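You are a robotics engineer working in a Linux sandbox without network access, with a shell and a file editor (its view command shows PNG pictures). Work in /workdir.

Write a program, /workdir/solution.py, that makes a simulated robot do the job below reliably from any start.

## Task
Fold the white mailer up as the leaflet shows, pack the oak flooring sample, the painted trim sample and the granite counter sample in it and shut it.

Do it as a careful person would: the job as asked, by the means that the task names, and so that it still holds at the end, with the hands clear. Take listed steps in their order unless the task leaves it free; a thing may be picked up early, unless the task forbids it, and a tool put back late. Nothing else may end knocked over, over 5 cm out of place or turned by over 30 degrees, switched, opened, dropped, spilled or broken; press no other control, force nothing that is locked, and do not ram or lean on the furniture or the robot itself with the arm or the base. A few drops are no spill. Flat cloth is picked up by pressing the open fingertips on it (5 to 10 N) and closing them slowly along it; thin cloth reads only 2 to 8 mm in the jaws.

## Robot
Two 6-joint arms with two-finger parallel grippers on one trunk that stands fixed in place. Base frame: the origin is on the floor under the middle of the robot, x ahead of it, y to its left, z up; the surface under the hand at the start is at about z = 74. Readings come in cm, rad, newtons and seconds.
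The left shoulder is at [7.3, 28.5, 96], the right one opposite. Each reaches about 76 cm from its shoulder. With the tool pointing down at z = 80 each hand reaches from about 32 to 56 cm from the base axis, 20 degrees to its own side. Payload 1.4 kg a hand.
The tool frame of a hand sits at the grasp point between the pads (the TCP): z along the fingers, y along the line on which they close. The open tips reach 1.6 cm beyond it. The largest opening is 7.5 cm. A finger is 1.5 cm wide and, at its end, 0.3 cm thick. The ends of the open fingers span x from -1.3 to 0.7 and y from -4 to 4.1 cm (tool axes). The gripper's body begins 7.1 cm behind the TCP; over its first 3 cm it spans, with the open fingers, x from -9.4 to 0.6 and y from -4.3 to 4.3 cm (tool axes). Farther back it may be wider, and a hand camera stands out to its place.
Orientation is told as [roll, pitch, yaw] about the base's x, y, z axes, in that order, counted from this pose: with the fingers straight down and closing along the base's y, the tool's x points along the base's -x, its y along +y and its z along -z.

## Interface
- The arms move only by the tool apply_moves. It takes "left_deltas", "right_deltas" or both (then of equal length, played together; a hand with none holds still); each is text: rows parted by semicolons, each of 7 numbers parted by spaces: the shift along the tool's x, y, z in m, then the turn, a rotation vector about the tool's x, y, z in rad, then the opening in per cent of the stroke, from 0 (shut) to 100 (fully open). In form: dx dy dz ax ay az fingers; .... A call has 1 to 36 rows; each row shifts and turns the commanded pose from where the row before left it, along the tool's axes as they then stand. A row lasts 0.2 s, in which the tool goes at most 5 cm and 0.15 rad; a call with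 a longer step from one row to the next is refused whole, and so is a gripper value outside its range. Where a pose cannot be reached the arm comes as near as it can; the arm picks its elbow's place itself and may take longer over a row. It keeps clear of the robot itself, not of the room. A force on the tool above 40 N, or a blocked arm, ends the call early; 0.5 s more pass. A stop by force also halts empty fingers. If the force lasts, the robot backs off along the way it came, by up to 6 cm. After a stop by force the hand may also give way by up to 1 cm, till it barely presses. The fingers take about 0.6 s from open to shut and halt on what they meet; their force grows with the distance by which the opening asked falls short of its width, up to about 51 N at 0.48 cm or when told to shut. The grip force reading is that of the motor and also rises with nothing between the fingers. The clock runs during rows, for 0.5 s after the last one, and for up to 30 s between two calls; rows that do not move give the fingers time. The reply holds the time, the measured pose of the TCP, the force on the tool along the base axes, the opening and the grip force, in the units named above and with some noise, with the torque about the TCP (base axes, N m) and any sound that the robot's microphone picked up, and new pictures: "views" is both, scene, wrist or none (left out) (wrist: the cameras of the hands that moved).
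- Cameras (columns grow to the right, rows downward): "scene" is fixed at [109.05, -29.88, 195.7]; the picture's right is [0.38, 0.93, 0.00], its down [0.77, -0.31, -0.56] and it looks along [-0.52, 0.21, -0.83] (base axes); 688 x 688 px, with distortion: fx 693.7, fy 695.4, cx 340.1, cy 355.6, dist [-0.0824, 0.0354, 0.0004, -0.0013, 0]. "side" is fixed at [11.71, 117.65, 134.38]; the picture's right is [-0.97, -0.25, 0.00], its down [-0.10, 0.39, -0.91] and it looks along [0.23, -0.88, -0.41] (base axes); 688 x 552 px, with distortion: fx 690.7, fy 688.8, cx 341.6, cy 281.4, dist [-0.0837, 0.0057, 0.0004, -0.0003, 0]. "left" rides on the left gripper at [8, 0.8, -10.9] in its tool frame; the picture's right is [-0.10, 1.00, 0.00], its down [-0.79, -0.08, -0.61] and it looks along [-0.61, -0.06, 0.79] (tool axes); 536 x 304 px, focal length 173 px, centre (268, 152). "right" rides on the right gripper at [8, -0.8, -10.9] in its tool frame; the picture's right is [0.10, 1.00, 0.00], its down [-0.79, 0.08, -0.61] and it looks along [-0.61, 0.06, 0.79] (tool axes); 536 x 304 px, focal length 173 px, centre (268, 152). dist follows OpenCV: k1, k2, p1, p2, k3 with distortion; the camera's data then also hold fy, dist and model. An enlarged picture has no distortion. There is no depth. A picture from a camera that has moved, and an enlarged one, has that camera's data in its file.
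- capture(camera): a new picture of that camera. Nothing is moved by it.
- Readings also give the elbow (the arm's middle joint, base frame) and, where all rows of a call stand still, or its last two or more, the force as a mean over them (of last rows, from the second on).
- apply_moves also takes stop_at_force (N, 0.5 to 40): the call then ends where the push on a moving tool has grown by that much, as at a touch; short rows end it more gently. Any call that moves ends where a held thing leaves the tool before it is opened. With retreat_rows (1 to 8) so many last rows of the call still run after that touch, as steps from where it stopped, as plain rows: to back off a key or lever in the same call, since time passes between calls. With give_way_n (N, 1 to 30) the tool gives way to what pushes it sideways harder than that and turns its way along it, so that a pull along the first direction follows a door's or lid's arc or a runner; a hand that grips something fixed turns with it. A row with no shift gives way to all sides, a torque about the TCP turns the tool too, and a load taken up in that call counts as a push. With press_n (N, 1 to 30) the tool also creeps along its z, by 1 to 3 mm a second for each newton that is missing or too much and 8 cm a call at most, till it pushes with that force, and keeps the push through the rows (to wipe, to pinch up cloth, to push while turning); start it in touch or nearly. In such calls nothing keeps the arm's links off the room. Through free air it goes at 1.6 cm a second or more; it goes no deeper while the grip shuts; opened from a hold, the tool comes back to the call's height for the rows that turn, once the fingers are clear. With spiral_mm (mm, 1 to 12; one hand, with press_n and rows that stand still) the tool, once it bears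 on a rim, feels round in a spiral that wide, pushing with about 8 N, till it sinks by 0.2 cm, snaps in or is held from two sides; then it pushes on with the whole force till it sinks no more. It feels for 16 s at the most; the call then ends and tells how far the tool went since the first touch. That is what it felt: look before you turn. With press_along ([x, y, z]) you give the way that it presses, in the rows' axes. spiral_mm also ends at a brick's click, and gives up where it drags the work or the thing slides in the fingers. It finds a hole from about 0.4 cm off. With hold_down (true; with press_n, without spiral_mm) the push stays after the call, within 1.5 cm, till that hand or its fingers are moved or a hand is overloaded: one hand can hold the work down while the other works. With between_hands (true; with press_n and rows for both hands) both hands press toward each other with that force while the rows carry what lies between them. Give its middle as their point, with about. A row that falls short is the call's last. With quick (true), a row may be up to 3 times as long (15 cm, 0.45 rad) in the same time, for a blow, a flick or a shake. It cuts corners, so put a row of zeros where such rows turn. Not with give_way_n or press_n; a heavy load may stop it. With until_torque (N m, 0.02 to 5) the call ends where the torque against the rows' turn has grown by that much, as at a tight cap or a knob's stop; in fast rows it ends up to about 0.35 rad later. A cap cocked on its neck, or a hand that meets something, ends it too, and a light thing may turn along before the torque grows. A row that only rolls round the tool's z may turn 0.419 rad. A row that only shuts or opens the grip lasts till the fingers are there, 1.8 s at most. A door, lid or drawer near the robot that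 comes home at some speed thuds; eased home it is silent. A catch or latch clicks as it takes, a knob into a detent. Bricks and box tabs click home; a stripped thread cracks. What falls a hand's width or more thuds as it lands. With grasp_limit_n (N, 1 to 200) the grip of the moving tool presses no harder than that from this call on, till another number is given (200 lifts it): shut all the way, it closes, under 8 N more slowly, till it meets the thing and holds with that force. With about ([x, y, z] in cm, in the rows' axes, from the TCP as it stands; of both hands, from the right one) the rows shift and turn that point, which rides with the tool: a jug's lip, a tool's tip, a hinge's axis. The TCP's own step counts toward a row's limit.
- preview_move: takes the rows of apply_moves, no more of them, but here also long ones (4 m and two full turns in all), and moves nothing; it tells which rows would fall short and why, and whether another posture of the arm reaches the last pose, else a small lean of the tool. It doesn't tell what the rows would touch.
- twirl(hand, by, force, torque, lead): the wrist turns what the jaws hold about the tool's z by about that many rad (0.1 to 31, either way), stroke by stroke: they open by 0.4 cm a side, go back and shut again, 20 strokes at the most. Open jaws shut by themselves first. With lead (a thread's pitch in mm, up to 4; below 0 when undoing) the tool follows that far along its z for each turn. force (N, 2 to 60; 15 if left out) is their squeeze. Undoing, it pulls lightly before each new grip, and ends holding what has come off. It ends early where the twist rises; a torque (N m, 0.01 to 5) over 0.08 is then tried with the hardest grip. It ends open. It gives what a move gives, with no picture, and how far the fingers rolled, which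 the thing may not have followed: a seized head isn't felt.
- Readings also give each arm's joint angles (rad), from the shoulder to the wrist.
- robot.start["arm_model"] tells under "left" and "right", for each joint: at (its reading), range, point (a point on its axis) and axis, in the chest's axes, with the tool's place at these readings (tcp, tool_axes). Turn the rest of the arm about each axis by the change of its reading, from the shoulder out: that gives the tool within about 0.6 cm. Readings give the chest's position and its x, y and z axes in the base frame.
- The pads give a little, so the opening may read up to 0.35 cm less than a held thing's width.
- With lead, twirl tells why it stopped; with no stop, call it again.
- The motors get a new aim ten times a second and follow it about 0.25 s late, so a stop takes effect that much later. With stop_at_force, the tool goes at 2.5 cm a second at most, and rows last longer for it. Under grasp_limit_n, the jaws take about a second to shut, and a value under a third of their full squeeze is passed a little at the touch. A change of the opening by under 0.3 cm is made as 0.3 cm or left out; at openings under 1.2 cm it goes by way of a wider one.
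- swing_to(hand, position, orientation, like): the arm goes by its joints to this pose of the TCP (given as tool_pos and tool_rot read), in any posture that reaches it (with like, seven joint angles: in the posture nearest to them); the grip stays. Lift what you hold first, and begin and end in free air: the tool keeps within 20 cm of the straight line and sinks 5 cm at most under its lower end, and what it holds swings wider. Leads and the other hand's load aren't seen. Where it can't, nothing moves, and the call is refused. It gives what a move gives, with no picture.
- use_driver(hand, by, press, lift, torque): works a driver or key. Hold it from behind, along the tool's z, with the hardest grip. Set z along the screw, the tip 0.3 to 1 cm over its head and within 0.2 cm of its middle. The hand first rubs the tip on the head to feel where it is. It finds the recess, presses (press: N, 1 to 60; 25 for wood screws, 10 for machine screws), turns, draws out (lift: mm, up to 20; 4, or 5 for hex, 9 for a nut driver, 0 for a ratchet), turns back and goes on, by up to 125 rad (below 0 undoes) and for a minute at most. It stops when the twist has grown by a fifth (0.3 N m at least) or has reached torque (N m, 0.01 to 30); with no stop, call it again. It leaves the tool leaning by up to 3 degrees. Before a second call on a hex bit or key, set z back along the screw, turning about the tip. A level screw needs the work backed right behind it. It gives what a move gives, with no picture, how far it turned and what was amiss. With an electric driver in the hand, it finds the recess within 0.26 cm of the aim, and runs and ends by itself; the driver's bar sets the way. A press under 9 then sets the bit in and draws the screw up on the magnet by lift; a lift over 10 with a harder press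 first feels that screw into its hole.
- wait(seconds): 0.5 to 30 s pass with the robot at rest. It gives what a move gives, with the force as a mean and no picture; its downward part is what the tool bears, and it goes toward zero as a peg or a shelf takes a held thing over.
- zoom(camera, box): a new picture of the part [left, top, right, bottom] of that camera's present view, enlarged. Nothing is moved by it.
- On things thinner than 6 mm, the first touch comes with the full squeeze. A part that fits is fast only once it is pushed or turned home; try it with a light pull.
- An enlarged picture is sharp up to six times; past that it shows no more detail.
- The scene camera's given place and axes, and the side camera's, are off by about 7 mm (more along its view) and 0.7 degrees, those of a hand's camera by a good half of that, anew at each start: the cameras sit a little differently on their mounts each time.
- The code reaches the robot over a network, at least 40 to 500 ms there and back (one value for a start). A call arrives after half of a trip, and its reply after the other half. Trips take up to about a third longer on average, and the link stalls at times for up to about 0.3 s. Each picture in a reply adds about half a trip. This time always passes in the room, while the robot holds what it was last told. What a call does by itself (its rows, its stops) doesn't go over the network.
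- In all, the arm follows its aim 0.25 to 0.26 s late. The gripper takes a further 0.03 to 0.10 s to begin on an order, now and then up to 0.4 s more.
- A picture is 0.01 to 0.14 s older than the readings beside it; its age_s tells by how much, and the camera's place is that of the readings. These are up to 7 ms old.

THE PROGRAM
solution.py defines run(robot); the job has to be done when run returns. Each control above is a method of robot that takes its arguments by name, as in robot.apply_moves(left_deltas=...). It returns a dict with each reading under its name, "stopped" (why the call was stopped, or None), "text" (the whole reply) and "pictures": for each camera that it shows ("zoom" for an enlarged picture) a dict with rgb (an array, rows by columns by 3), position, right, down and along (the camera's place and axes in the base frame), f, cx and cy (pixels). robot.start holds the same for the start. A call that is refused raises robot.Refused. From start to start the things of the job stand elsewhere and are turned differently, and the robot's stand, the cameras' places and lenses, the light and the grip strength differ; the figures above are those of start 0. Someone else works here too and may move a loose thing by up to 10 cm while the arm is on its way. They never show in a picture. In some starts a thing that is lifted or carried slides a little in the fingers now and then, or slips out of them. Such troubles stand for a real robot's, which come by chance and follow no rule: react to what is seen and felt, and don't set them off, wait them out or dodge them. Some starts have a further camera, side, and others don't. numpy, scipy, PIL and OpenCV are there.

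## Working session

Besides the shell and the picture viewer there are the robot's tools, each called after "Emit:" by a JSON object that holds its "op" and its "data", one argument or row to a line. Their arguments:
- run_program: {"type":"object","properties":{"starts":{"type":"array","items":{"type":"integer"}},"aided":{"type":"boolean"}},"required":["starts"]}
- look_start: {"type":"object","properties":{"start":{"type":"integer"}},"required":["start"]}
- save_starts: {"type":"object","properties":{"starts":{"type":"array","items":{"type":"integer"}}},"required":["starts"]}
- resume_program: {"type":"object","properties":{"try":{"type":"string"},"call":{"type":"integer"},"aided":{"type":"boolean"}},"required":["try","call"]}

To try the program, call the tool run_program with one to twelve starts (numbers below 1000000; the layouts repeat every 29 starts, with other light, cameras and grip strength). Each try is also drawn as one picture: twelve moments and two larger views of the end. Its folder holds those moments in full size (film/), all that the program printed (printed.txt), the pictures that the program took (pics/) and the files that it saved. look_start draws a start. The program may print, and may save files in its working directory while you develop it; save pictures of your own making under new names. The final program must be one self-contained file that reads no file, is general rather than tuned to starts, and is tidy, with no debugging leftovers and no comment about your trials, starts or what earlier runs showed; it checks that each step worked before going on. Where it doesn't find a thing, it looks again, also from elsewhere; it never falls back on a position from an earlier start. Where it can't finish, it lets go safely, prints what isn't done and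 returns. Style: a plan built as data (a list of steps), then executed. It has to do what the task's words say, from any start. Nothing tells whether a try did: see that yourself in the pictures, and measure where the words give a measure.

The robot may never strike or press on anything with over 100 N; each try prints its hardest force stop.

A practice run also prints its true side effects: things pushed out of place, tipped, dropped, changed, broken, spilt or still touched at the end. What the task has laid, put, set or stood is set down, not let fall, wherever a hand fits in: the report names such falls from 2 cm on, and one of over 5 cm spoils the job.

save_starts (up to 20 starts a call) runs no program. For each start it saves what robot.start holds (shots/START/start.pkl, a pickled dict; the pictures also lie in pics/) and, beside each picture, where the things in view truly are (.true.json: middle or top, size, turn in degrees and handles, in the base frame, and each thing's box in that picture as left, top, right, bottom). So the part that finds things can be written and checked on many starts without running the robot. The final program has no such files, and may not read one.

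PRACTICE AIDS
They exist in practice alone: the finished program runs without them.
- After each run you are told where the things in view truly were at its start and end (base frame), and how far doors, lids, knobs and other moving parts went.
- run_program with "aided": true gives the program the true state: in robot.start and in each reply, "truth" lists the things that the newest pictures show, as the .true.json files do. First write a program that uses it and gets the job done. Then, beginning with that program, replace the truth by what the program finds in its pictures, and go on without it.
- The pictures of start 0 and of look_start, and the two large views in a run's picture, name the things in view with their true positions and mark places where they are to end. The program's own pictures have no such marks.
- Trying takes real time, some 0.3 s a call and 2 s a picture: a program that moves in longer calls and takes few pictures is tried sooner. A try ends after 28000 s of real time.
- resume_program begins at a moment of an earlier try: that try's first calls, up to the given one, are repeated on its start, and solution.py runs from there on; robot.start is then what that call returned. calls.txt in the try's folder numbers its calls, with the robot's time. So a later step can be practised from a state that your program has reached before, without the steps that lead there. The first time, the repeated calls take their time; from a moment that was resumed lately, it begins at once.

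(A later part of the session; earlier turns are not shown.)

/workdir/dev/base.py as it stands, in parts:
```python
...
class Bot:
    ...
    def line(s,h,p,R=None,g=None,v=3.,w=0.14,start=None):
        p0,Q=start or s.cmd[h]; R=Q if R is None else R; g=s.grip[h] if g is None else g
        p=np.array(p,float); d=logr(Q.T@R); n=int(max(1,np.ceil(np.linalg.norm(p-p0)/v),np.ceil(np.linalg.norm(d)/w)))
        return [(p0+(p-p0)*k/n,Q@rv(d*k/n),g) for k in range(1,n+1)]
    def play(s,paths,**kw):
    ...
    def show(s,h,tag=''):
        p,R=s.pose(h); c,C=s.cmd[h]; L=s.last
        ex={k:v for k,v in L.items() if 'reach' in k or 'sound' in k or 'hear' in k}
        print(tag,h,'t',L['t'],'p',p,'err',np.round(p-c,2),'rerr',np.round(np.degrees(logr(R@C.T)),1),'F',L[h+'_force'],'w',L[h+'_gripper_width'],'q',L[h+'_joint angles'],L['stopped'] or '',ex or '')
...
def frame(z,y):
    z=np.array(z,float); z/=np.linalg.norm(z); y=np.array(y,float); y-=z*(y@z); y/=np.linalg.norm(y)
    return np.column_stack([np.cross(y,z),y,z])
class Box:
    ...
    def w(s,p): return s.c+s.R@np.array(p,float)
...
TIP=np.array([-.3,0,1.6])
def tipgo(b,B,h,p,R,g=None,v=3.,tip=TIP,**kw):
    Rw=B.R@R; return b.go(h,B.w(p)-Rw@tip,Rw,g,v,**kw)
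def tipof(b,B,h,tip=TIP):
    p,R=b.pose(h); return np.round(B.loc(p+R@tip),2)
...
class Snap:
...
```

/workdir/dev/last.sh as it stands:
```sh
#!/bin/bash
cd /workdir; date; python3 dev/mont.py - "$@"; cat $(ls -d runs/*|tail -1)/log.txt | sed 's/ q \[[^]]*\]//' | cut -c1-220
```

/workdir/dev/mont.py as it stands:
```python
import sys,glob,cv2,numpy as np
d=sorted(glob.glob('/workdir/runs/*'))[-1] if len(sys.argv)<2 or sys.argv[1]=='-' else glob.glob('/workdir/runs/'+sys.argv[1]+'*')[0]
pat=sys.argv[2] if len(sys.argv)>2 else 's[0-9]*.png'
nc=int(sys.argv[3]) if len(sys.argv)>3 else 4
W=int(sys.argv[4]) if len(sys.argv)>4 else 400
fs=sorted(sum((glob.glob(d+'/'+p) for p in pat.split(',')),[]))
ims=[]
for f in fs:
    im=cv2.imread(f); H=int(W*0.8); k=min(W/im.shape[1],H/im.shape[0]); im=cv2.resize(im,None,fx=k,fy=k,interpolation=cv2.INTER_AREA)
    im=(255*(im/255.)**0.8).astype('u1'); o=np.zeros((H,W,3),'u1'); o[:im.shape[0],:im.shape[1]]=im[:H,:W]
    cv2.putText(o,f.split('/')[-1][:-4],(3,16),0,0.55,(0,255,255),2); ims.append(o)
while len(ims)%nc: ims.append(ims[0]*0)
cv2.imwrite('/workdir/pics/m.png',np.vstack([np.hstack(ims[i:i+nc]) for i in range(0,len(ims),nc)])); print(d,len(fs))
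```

Emit:
{"op": "run_program", "data": {
  "starts": [7],
  "aided": true
}}

```text
start 7: the program ran to its end; ended at 40 s after 27 calls; force stops 0; side effects: sample box is still touched; picture: runs/006_start7/film.png
truly, at the start (base frame, cm): white mailer middle [36.2, -7.3, 74.1], turned -95.0 degrees; oak flooring sample middle [52.5, 18.7, 74.8], turned -169.0 degrees; white mailer inside top [36.6, -7.4, 74.3], turned -95.0 degrees; painted trim sample middle [49.7, -33.7, 74.8], turned -134.0 degrees; granite counter sample middle [33.1, -37.6, 74.8], turned 133.0 degrees; white mailer left front ear middle [28.5, 4.8, 74.1], turned to -0.0 degrees (shut 90.0, open 0.0); white mailer front wall middle [27.3, -6.5, 74.1], turned to 0.0 degrees (shut 90.0, open 0.0); white mailer left outer wall middle [37.4, 5.5, 74.1], turned to -0.0 degrees (shut 90.0, open 0.0); white mailer right inner wall middle [34.3, -27.9, 74.1], turned to 0.0 degrees (shut 90.0, open 0.0); white mailer left wall top middle [37.8, 9.4, 74.1], turned to 0.0 degrees (shut 90.0, open 0.0); white mailer right wall top middle [34.6, -24.0, 74.1], turned to 0.0 degrees (shut 90.0, open 0.0); white mailer right outer wall middle [35.0, -20.2, 74.1], turned to -0.0 degrees (shut 90.0, open 0.0); white mailer left inner wall middle [38.2, 13.2, 74.1], turned to 0.0 degrees (shut 90.0, open 0.0); white mailer right back ear middle [43.9, -19.5, 74.1], turned to 0.0 degrees (shut 90.0, open 0.0); white mailer right front ear middle [26.4, -17.8, 74.1], turned to -0.0 degrees (shut 90.0, open 0.0); white mailer left back ear middle [46.1, 3.2, 74.1], turned to 0.0 degrees (shut 90.0, open 0.0)
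truly, at the end (base frame, cm): white mailer middle [36.3, -8.5, 74.1], turned -94.0 degrees; oak flooring sample middle [52.5, 18.7, 74.8], turned -169.0 degrees; white mailer inside top [36.7, -8.5, 74.3], turned -94.0 degrees; painted trim sample middle [49.7, -33.7, 74.8], turned -134.0 degrees; granite counter sample middle [33.1, -37.6, 74.8], turned 133.0 degrees; white mailer left inner wall middle [37.8, 12.0, 74.2], turned to -0.3 degrees (shut 90.0, open 0.0); white mailer front wall middle [27.4, -7.8, 74.2], turned to 0.0 degrees (shut 90.0, open 0.0); white mailer left wall top middle [37.5, 8.2, 74.2], turned to -0.3 degrees (shut 90.0, open 0.0); white mailer back wall middle [45.2, -9.2, 74.2], turned to 0.0 degrees (shut 90.0, open 0.0); white mailer right outer wall middle [35.3, -21.4, 74.2], turned to 0.0 degrees (shut 90.0, open 0.0); white mailer left outer wall middle [37.2, 4.3, 74.2], turned to 0.6 degrees (shut 90.0, open 0.0); white mailer right front ear middle [26.6, -19.2, 74.2], turned to 0.0 degrees (shut 90.0, open 0.0); white mailer right back ear middle [44.2, -20.6, 74.2], turned to 0.0 degrees (shut 90.0, open 0.0); white mailer right wall top middle [35.0, -25.3, 74.2], turned to -0.0 degrees (shut 90.0, open 0.0); white mailer left front ear middle [28.3, 3.5, 74.2], turned to 0.0 degrees (shut 90.0, open 0.0); white mailer left back ear middle [45.9, 2.2, 74.2], turned to 0.0 degrees (shut 90.0, open 0.0)
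truly, parts that move: white mailer left front ear turns from 90 (shut) to 0 (open) degrees: -0 at the start, -0 to -0 on the way, 0 at the end; white mailer front wall turns from 90 (shut) to 0 (open) degrees: 0 at the start, 0 to 0 on the way, 0 at the end; white mailer left outer wall turns from 90 (shut) to 0 (open) degrees: -0 at the start, -0 to 1.6 on the way, 0.6 at the end; white mailer right inner wall turns from 90 (shut) to 0 (open) degrees: 0 at the start, 0 to 0 on the way, 0 at the end; white mailer left wall top turns from 90 (shut) to 0 (open) degrees: 0 at the start, -0.3 to 7.9 on the way, -0.3 at the end; white mailer right wall top turns from 90 (shut) to 0 (open) degrees: 0 at the start, 0 to 0 on the way, -0 at the end; white mailer right outer wall turns from 90 (shut) to 0 (open) degrees: -0 at the start, -0 to -0 on the way, 0 at the end; white mailer left inner wall turns from 90 (shut) to 0 (open) degrees: 0 at the start, -0.3 to 8.2 on the way, -0.3 at the end
```

```bash
cd /workdir; dev/last.sh 's*.png' 5 320
```

```text
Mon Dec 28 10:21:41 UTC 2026
/workdir/runs/006_start7 10
 right t 6.8 p [ 35.83 -10.75  75.66] err [ 0.23 -0.03  1.83] rerr [ 0.3 -0.  -0.1] F [-3.4, -2.0, 12.6] w 0.0  
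[ 0.15 25.72  0.04] left t 8.7 p [38.02 15.61 77.06] err [0.13 0.19 0.43] rerr [ 0.2 -0.7 -0.1] F [-0.3, 1.4, 5.7] w 7.5  
[ 0.07 23.65  0.11] left t 10.7 p [37.76 13.49 77.07] err [0.09 0.56 0.34] rerr [ 1.5 -0.6  0. ] F [-1.1, 1.0, 2.4] w 7.5  
[ 0.01 23.44  0.05] left t 11.8 p [37.72 13.24 76.97] err [0.14 1.31 0.24] rerr [ 2.3 -0.3  0.5] F [-1.2, 4.6, 3.2] w 7.5  
[ 0.02 23.34  0.06] left t 13.0 p [37.72 13.05 76.89] err [0.23 2.12 0.16] rerr [ 4.1 -0.6  0.7] F [-1.0, 6.7, 4.4] w 7.5  
[ 0.05 23.28 -0.01] left t 14.0 p [37.75 12.93 76.77] err [0.3  2.49 0.04] rerr [ 5.1 -0.7  0.8] F [-1.4, 7.8, 5.8] w 7.5  
  ANG 0 push [36.2, -7.3, 74.1] -95.0 0 {}
[ 0.08 23.33  0.19] left t 15.2 p [37.76 12.96 76.94] err [ 0.31  2.52 -1.09] rerr [ 5.5 -0.9  0.6] F [0.9, 5.1, -3.1] w 7.5  
  ANG 1 (20.5, 1) [36.2, -7.3, 74.1] -95.0 0 {}
[ 0.08 23.22  1.41] left t 16.5 p [37.75 12.86 78.17] err [ 0.3   2.42 -1.06] rerr [ 5.5 -0.9  0.5] F [0.1, 3.8, -3.0] w 7.5  
  ANG 2 (20.5, 2.2) [36.2, -7.3, 74.1] -95.0 0 {'Linner': 3, 'Louter': 2, 'Lwall top': 4}
[ 0.06 22.9   2.11] left t 17.9 p [37.7  12.44 78.75] err [ 0.38  3.5  -1.28] rerr [ 7.6 -1.   0.6] F [1.2, 8.9, 0.1] w 7.5  
  ANG 3 (19, 3) [36.2, -7.3, 74.1] -95.0 0 {'Linner': 8, 'Lwall top': 8}
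[-0.7  17.08  3.61] left t 20.0 p [36.45  6.94 80.51] err [-0.61  0.99 -0.52] rerr [ 2.9  0.5 -0.6] F [-0.1, 0.7, -0.4] w 7.5  
  ANG 4 (16, 4) [36.3, -8.5, 74.1] -94.0 0 {'Louter': 1}
[ 0.2  12.16  4.99] left t 22.4 p [36.89  2.11 82.02] err [ 0.18  0.14 -0.01] rerr [ 0.1 -0.6  0. ] F [-3.2, 1.3, 1.1] w 7.5  
  ANG 5 (12, 5) [36.3, -8.5, 74.1] -94.0 0 {'Louter': 1}
[0.06 9.26 5.63] left t 24.3 p [36.5  -0.74 82.69] err [ 0.03 -0.02  0.16] rerr [-0.5 -0.4 -0.2] F [-1.0, 1.6, 0.2] w 7.5  
  ANG 6 (9.3, 5.5) [36.3, -8.5, 74.1] -94.0 0 {'Louter': 1}
[-0.04  7.01  5.09] left t 25.9 p [36.23 -2.98 82.14] err [-0.04  0.03  0.11] rerr [-0.3 -0.1 -0.1] F [-3.8, 3.4, 1.4] w 7.5  
  ANG 7 (7, 5) [36.3, -8.5, 74.1] -94.0 0 {'Louter': 1}
  ANG 8 rel [36.3, -8.5, 74.1] -94.0 0 {'Louter': 1}
  ANG 9 rel10 [36.3, -8.5, 74.1] -94.0 0 {'Louter': 1}
```

View /workdir/pics/m.png

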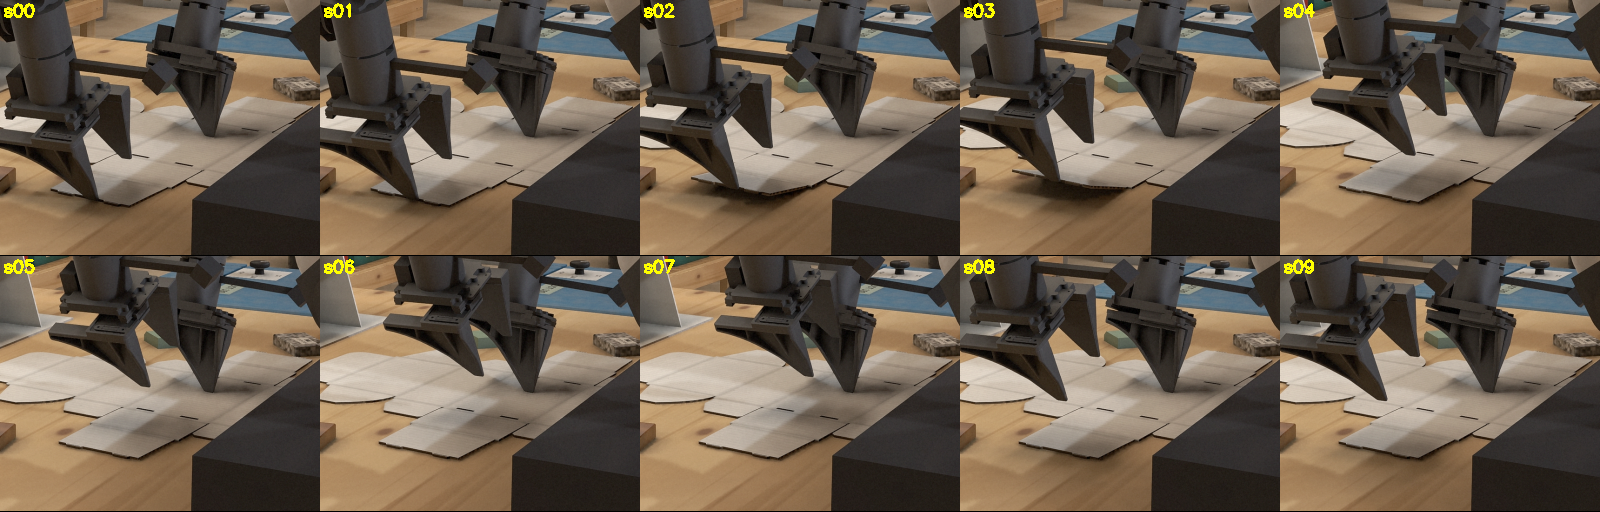

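```bash
cd /workdir; cat dev/base.py > solution.py; cat >> solution.py <<'E'
def run(robot):
    b=Bot(robot); B=Box(b); L,Rr='left','right'; snap=Snap(robot,B)
    t=np.radians(10); RL=frame([0,-np.sin(t),-np.cos(t)],[0,1,0]); tip=np.array([-.3,0.3,1.6])*[1,-1,1]
    tipgo(b,B,L,[0,26,6],RL,0,tip=tip)
    RH=frame([0,.3,-1],[0,1,0])
    tipgo(b,B,Rr,[0,-3,5],RH,0); tipgo(b,B,Rr,[0,-3,-2.2],RH,0,v=1); b.show(Rr)
    def lift(x,hy,r,angs,off=-.5):
        tipgo(b,B,L,[x,hy+r+1.5,3],RL,v=2,tip=tip)
        tipgo(b,B,L,[x,hy+r+1.5,-0.4],RL,v=1,tip=tip); b.show(L,tipof(b,B,L,tip))
        tipgo(b,B,L,[x,hy+r+off-2.2,-0.3],RL,v=.5,tip=tip); b.show(L,tipof(b,B,L,tip))
        for a in angs:
            a=np.radians(a)
            tipgo(b,B,L,[x,hy+off+(r-2.2)*np.cos(a),.7+(r-1.4)*np.sin(a)],RL,v=.4,tip=tip); b.show(L,tipof(b,B,L,tip)); snap(str(round(np.degrees(a))))
        p=tipof(b,B,L,tip)
        tipgo(b,B,L,p+[0,2,4],RL,v=1,tip=tip); snap('rel')
    lift(-8.4,9,4.85,(15,30,45,60,75,90))
    tipgo(b,B,L,[0,26,9],RL,0,tip=tip)
    lift(0,16.8,7,(15,30,45,60,75,90))
    robot.wait(seconds=10); snap('rel10')
E
```

```text
(no output)
```

Emit:
{"op": "run_program", "data": {
  "starts": [7],
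  "aided": true
}}

```text
start 7: the program ran to its end; ended at 50 s after 40 calls; force stops 0; side effects: sample box is still touched; picture: runs/007_start7/film.png
truly, at the start (base frame, cm): white mailer middle [36.2, -7.3, 74.1], turned -95.0 degrees; oak flooring sample middle [52.5, 18.7, 74.8], turned -169.0 degrees; white mailer inside top [36.6, -7.4, 74.3], turned -95.0 degrees; painted trim sample middle [49.7, -33.7, 74.8], turned -134.0 degrees; granite counter sample middle [33.1, -37.6, 74.8], turned 133.0 degrees; white mailer left front ear middle [28.5, 4.8, 74.1], turned to -0.0 degrees (shut 90.0, open 0.0); white mailer front wall middle [27.3, -6.5, 74.1], turned to 0.0 degrees (shut 90.0, open 0.0); white mailer left outer wall middle [37.4, 5.5, 74.1], turned to -0.0 degrees (shut 90.0, open 0.0); white mailer right inner wall middle [34.3, -27.9, 74.1], turned to 0.0 degrees (shut 90.0, open 0.0); white mailer left wall top middle [37.8, 9.4, 74.1], turned to 0.0 degrees (shut 90.0, open 0.0); white mailer right wall top middle [34.6, -24.0, 74.1], turned to 0.0 degrees (shut 90.0, open 0.0); white mailer right outer wall middle [35.0, -20.2, 74.1], turned to -0.0 degrees (shut 90.0, open 0.0); white mailer left inner wall middle [38.2, 13.2, 74.1], turned to 0.0 degrees (shut 90.0, open 0.0); white mailer right back ear middle [43.9, -19.5, 74.1], turned to 0.0 degrees (shut 90.0, open 0.0); white mailer right front ear middle [26.4, -17.8, 74.1], turned to -0.0 degrees (shut 90.0, open 0.0); white mailer left back ear middle [46.1, 3.2, 74.1], turned to 0.0 degrees (shut 90.0, open 0.0)
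truly, at the end (base frame, cm): white mailer middle [36.2, -7.3, 74.1], turned -95.0 degrees; oak flooring sample middle [52.5, 18.7, 74.8], turned -169.0 degrees; white mailer inside top [36.6, -7.3, 74.3], turned -95.0 degrees; painted trim sample middle [49.7, -33.7, 74.8], turned -134.0 degrees; granite counter sample middle [33.1, -37.6, 74.8], turned 133.0 degrees; white mailer front wall middle [27.3, -6.5, 74.1], turned to 0.0 degrees (shut 90.0, open 0.0); white mailer right outer wall middle [35.0, -20.2, 74.1], turned to 0.0 degrees (shut 90.0, open 0.0); white mailer back wall middle [45.2, -8.2, 74.1], turned to 0.0 degrees (shut 90.0, open 0.0); white mailer left inner wall middle [38.2, 13.2, 74.2], turned to -0.3 degrees (shut 90.0, open 0.0); white mailer left wall top middle [37.8, 9.4, 74.2], turned to -0.4 degrees (shut 90.0, open 0.0); white mailer right front ear middle [26.4, -17.8, 74.1], turned to 0.0 degrees (shut 90.0, open 0.0); white mailer right back ear middle [43.9, -19.5, 74.2], turned to 0.0 degrees (shut 90.0, open 0.0); white mailer left outer wall middle [37.4, 5.5, 74.2], turned to 0.6 degrees (shut 90.0, open 0.0); white mailer right wall top middle [34.6, -24.0, 74.2], turned to -0.0 degrees (shut 90.0, open 0.0); white mailer left front ear middle [28.5, 4.9, 74.2], turned to 0.4 degrees (shut 90.0, open 0.0); white mailer left back ear middle [46.1, 3.2, 74.2], turned to 0.0 degrees (shut 90.0, open 0.0)
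truly, parts that move: white mailer left front ear turns from 90 (shut) to 0 (open) degrees: -0 at the start, -0 to 6.2 on the way, 0.4 at the end; white mailer front wall turns from 90 (shut) to 0 (open) degrees: 0 at the start, 0 to 0 on the way, 0 at the end; white mailer left outer wall turns from 90 (shut) to 0 (open) degrees: -0 at the start, -0 to 3.1 on the way, 0.6 at the end; white mailer right inner wall turns from 90 (shut) to 0 (open) degrees: 0 at the start, 0 to 0 on the way, 0 at the end; white mailer left wall top turns from 90 (shut) to 0 (open) degrees: 0 at the start, -0.4 to 8.3 on the way, -0.4 at the end; white mailer right wall top turns from 90 (shut) to 0 (open) degrees: 0 at the start, 0 to 0 on the way, -0 at the end; white mailer right outer wall turns from 90 (shut) to 0 (open) degrees: -0 at the start, -0 to -0 on the way, 0 at the end; white mailer left inner wall turns from 90 (shut) to 0 (open) degrees: 0 at the start, -0.3 to 8.1 on the way, -0.3 at the end
```

```bash
cd /workdir; dev/last.sh 's*.png' 5 320
```

```text
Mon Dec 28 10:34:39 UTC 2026
/workdir/runs/007_start7 15
 right t 6.9 p [ 35.9  -10.77  75.64] err [ 0.3  -0.05  2.31] rerr [ 1.   0.3 -0.3] F [-2.4, -4.7, 14.8] w 0.0  
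[-8.32 15.31  0.11] left t 10.2 p [29.    9.29 75.63] err [ 0.08 -0.03  0.51] rerr [-0.5  0.2 -0.1] F [-0.4, 1.3, 7.9] w 0.0  
[-8.4  13.04  0.09] left t 12.6 p [28.71  6.92 75.65] err [0.16 1.78 0.43] rerr [ 3.6 -0.2  0.1] F [0.3, 4.6, 6.4] w 0.0  
[-8.44 12.97  0.75] left t 14.1 p [28.67  6.85 76.31] err [ 0.12  1.8  -0.81] rerr [ 3.7 -0.2 -0.1] F [1.1, 2.9, -0.7] w 0.0  
  ANG 0 15 [36.2, -7.3, 74.1] -95.0 0 {'Lfront ear': 6}
[-8.38 11.34  1.93] left t 15.3 p [28.58  5.29 77.46] err [ 0.06  0.51 -0.49] rerr [ 1.1 -0.4 -0.1] F [0.5, 0.5, -0.5] w 0.0  
  ANG 1 30 [36.2, -7.3, 74.1] -95.0 0 {}
[-8.33 10.9   2.67] left t 16.6 p [28.59  4.86 78.2 ] err [ 0.1   0.5  -0.46] rerr [ 1.  -0.4  0. ] F [0.2, 0.5, -1.3] w 0.0  
  ANG 2 45 [36.2, -7.3, 74.1] -95.0 0 {}
[-8.29 10.29  3.21] left t 17.6 p [28.58  4.25 78.74] err [ 0.14  0.43 -0.47] rerr [ 1.  -0.3 -0.1] F [-0.3, 0.0, -1.3] w 0.0  
  ANG 3 60 [36.2, -7.3, 74.1] -95.0 0 {}
[-8.28  9.7   3.67] left t 18.7 p [28.54  3.66 79.2 ] err [ 0.16  0.48 -0.36] rerr [ 0.9 -0.4 -0.1] F [-0.1, 1.2, -0.9] w 0.0  
  ANG 4 75 [36.2, -7.3, 74.1] -95.0 0 {}
[-8.16  8.85  4.09] left t 19.8 p [28.57  2.81 79.61] err [ 0.25  0.31 -0.06] rerr [ 0.4 -0.8  0. ] F [0.6, 1.4, 1.7] w 0.0  
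  ANG 5 90 [36.2, -7.3, 74.1] -95.0 0 {}
  ANG 6 rel [36.2, -7.3, 74.1] -95.0 0 {}
[ 0.14 25.51 -0.04] left t 25.9 p [38.31 18.69 75.49] err [0.15 0.19 0.37] rerr [ 0.3 -0.2 -0.1] F [0.6, 0.7, 4.7] w 0.0  
[ 0.02 23.28 -0.01] left t 28.3 p [37.99 16.39 75.55] err [0.2  2.07 0.33] rerr [ 3.5 -0.4  0. ] F [-1.0, 6.3, 4.1] w 0.0  
[-0.02 23.22  1.52] left t 30.3 p [37.95 16.33 77.08] err [ 0.17  2.18 -0.59] rerr [ 3.9 -0.1 -0.2] F [0.0, 2.4, -2.8] w 0.0  
  ANG 7 15 [36.2, -7.3, 74.1] -95.0 0 {'Linner': 3, 'Louter': 2, 'Lwall top': 3}
[-0.   22.84  2.91] left t 31.7 p [37.94 15.94 78.47] err [ 0.21  2.26 -0.55] rerr [ 4.2 -0.1 -0.1] F [0.6, 6.4, -1.3] w 0.0  
  ANG 8 30 [36.2, -7.3, 74.1] -95.0 0 {'Linner': 8, 'Louter': 3, 'Lwall top': 8}
[-0.4  20.49  4.16] left t 33.2 p [37.37 13.7  79.7 ] err [-0.3   0.78 -0.48] rerr [ 1.8  0.8 -0.6] F [0.0, 0.9, 0.3] w 0.0  
  ANG 9 45 [36.2, -7.3, 74.1] -95.0 0 {'Louter': 1}
[-0.01 19.29  5.07] left t 34.6 p [37.62 12.49 80.6 ] err [ 0.04  0.56 -0.47] rerr [ 1.1 -0.  -0.1] F [-1.2, 0.6, -1.3] w 0.0  
  ANG 10 60 [36.2, -7.3, 74.1] -95.0 0 {'Louter': 1}
[ 0.05 18.17  5.71] left t 36.1 p [37.58 11.37 81.24] err [ 0.1   0.6  -0.39] rerr [ 1.  -0.1 -0.1] F [0.1, -0.5, -0.7] w 0.0  
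  ANG 11 75 [36.2, -7.3, 74.1] -95.0 0 {'Louter': 1}
[ 0.25 16.77  6.26] left t 37.5 p [37.65  9.96 81.79] err [ 0.28  0.42 -0.03] rerr [ 0.7 -0.5 -0.1] F [-0.2, 1.1, 0.5] w 0.0  
  ANG 12 90 [36.2, -7.3, 74.1] -95.0 0 {'Louter': 1}
  ANG 13 rel [36.2, -7.3, 74.1] -95.0 0 {'Louter': 1}
  ANG 14 rel10 [36.2, -7.3, 74.1] -95.0 0 {'Louter': 1}
```

View /workdir/pics/m.png

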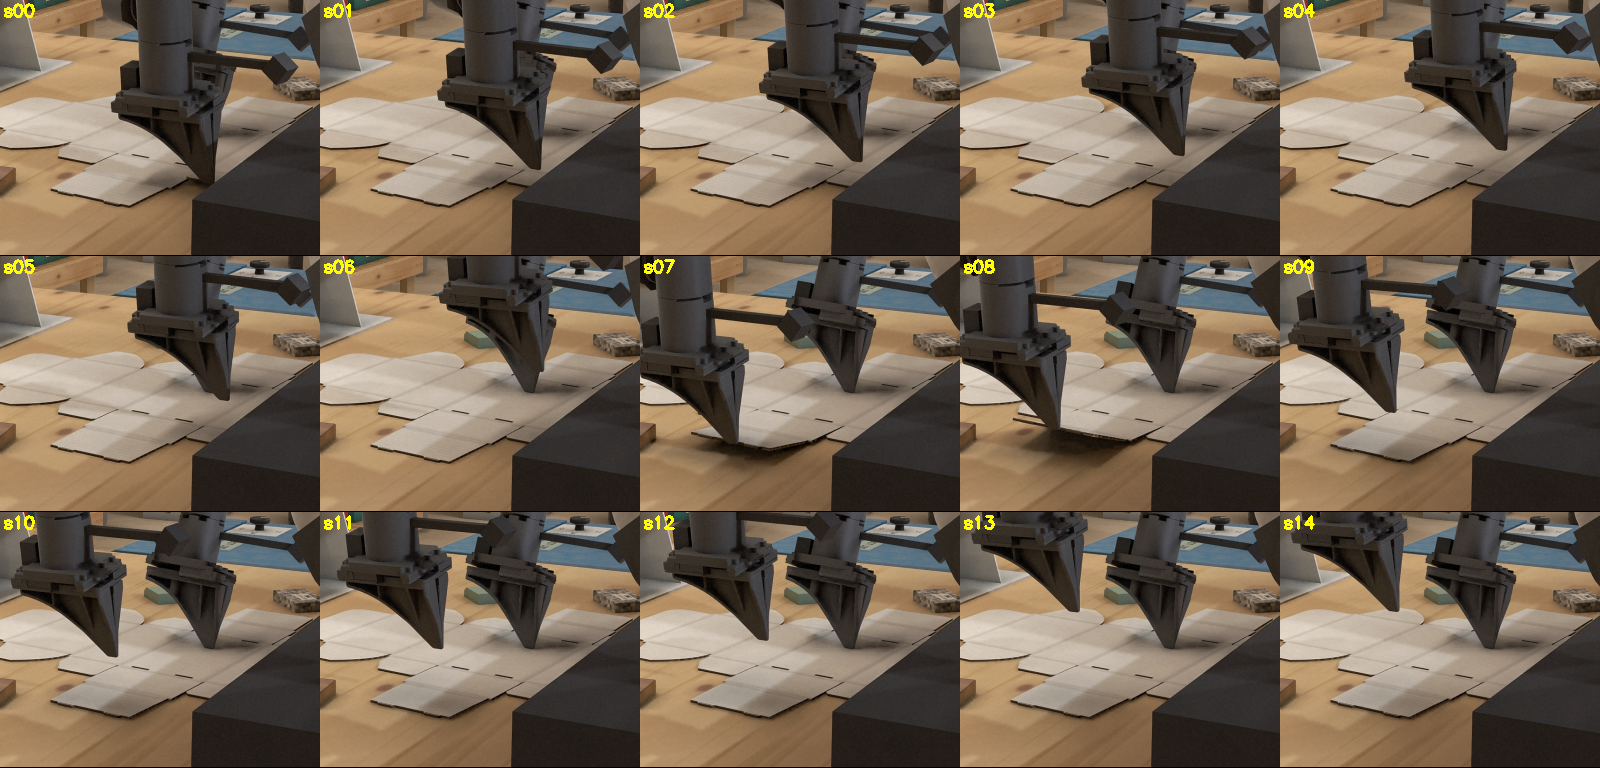

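View /workdir/pics/m.png

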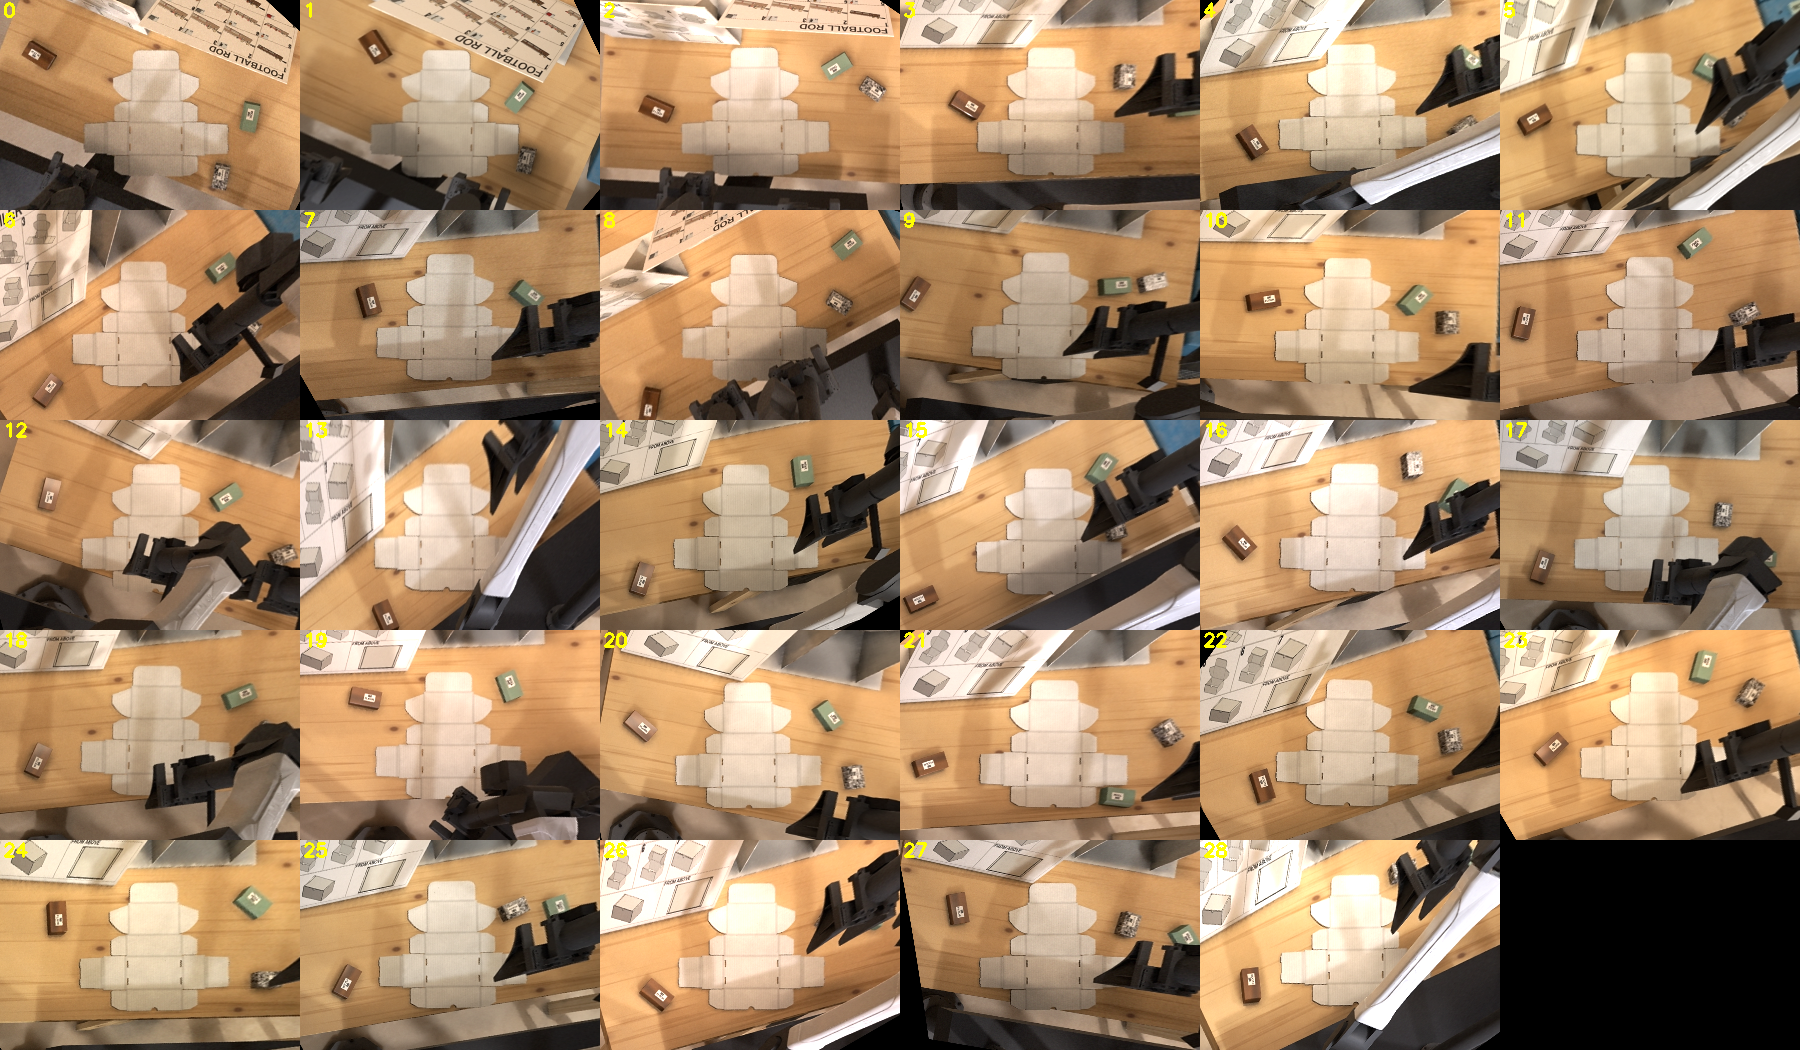

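```bash
cd /workdir; cat dev/base.py > solution.py; cat >> solution.py <<'E'
def run(robot):
    b=Bot(robot); B=Box(b); L,Rr='left','right'; snap=Snap(robot,B)
    key=min({14:(41.3,10.7),7:(36.2,-7.3),24:(41,3.7),3:(29.7,3.5)}.items(),key=lambda kv:np.linalg.norm(B.c[:2]-kv[1]))[0]
    def path(h,pts,R,tip,g=None,v=.5,**kw):
        out=[]; st=None; Rw=B.R@R
        for p in pts:
            out+=b.line(h,B.w(p)-Rw@tip,Rw,g,v,start=st); st=out[-1][:2]
        return b.play({h:out},**kw)
    if key==14:
        RH=frame([0,-.4,-1],[0,1,0]); t=np.radians(40); RL=frame([np.sin(t),0,-np.cos(t)],[-1,0,0]); tip=np.array([-.3,-.3,1.6])
        b.play({L:b.line(L,B.w([-2,6,5])-B.R@RH@TIP,B.R@RH,0),Rr:b.line(Rr,B.w([-15,-6,5])-B.R@RL@tip,B.R@RL,0)})
        tipgo(b,B,L,[-2,6,-2],RH,0,v=2); b.show(L)
        path(Rr,[[-15,-6,-3.5],[-11,-6,-3.5]],RL,tip,v=2); b.show(Rr,tipof(b,B,Rr,tip))
        P=lambda a:[-5.4-5.3*np.cos(np.radians(a)),-6,5.3*np.sin(np.radians(a))]
        cur=-30
        for a,back in((15,-30),(30,-20),(55,-5),(90,15),(120,35),(150,55)):
            path(Rr,[P(x) for x in np.arange(cur,a+1,5)[1::2]]+[P(a)],RL,tip,v=1.2); b.show(Rr,tipof(b,B,Rr,tip)); snap('at %d'%a,(-5,0,3))
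            path(Rr,[P(x) for x in np.arange(a,back,-15)[1:]]+[P(back)],RL,tip,v=1.6); b.show(Rr,tipof(b,B,Rr,tip)); snap('back %d'%back,(-5,0,3)); cur=back
        robot.wait(seconds=4); snap('later',(-5,0,3))
        return
    t=np.radians(10 if key!=3 else 20); RL=frame([0,-np.sin(t),-np.cos(t)],[0,1,0])
    tip=np.array([-.3,3.75,1.6]) if key!=3 else np.array([-.3,-.3,1.6]); g=100 if key!=3 else 0
    x,hy,r=(0,16.8,7) if key==24 else (8.4,9,4.85)
    RH=frame([0,.4,-1],[0,1,0])
    b.play({Rr:b.line(Rr,B.w([2,-3,5])-B.R@RH@TIP,B.R@RH,0),L:b.line(L,B.w([x,hy+r+2,4])-B.R@RL@tip,B.R@RL,g)})
    b.play({Rr:b.line(Rr,B.w([2,-3,-3.7])-B.R@RH@TIP,B.R@RH,0,v=1.5),L:b.line(L,B.w([x,hy+r+2,-.3])-B.R@RL@tip,B.R@RL,g,v=1)}); b.show(Rr)
    path(L,[[x,hy+r-3.6,-.3]],RL,tip,v=.8); b.show(L,tipof(b,B,L,tip)); e=tipof(b,B,L,tip); snap('push',(x,12,2),12)
    for a in (8,16,26,36,48,60,75):
        a=np.radians(a); N,T=7.5,min(2.5,a*8)
        F=-N*np.array([np.cos(a),np.sin(a)])+T*np.array([-np.sin(a),np.cos(a)])
        path(L,[[x,e[1]-r+r*np.cos(a)+F[0]/2.7-.5,e[2]+r*np.sin(a)+F[1]/7+.5]],RL,tip,v=.4); b.show(L,tipof(b,B,L,tip)); snap(str(round(np.degrees(a))),(x,12,2),12)
    p=tipof(b,B,L,tip)
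    tipgo(b,B,L,p+[0,3,4],RL,v=1.5,tip=tip); snap('rel',(x,12,2),12)
E
cat > dev/last.sh <<'E'
#!/bin/bash
# usage: last.sh RUNPREFIX [pattern cols width]
cd /workdir; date; python3 dev/mont.py "$@"; if [ "$1" = "-" ]; then d=$(ls -d runs/*|tail -1); else d=$(ls -d runs/$1*); fi; cat $d/log.txt | sed 's/ q \[[^]]*\]//; s/ p \[[^]]*\]//; s/ rerr \[[^]]*\]//' | cut -c1-220
E
```

```text
(no output)
```

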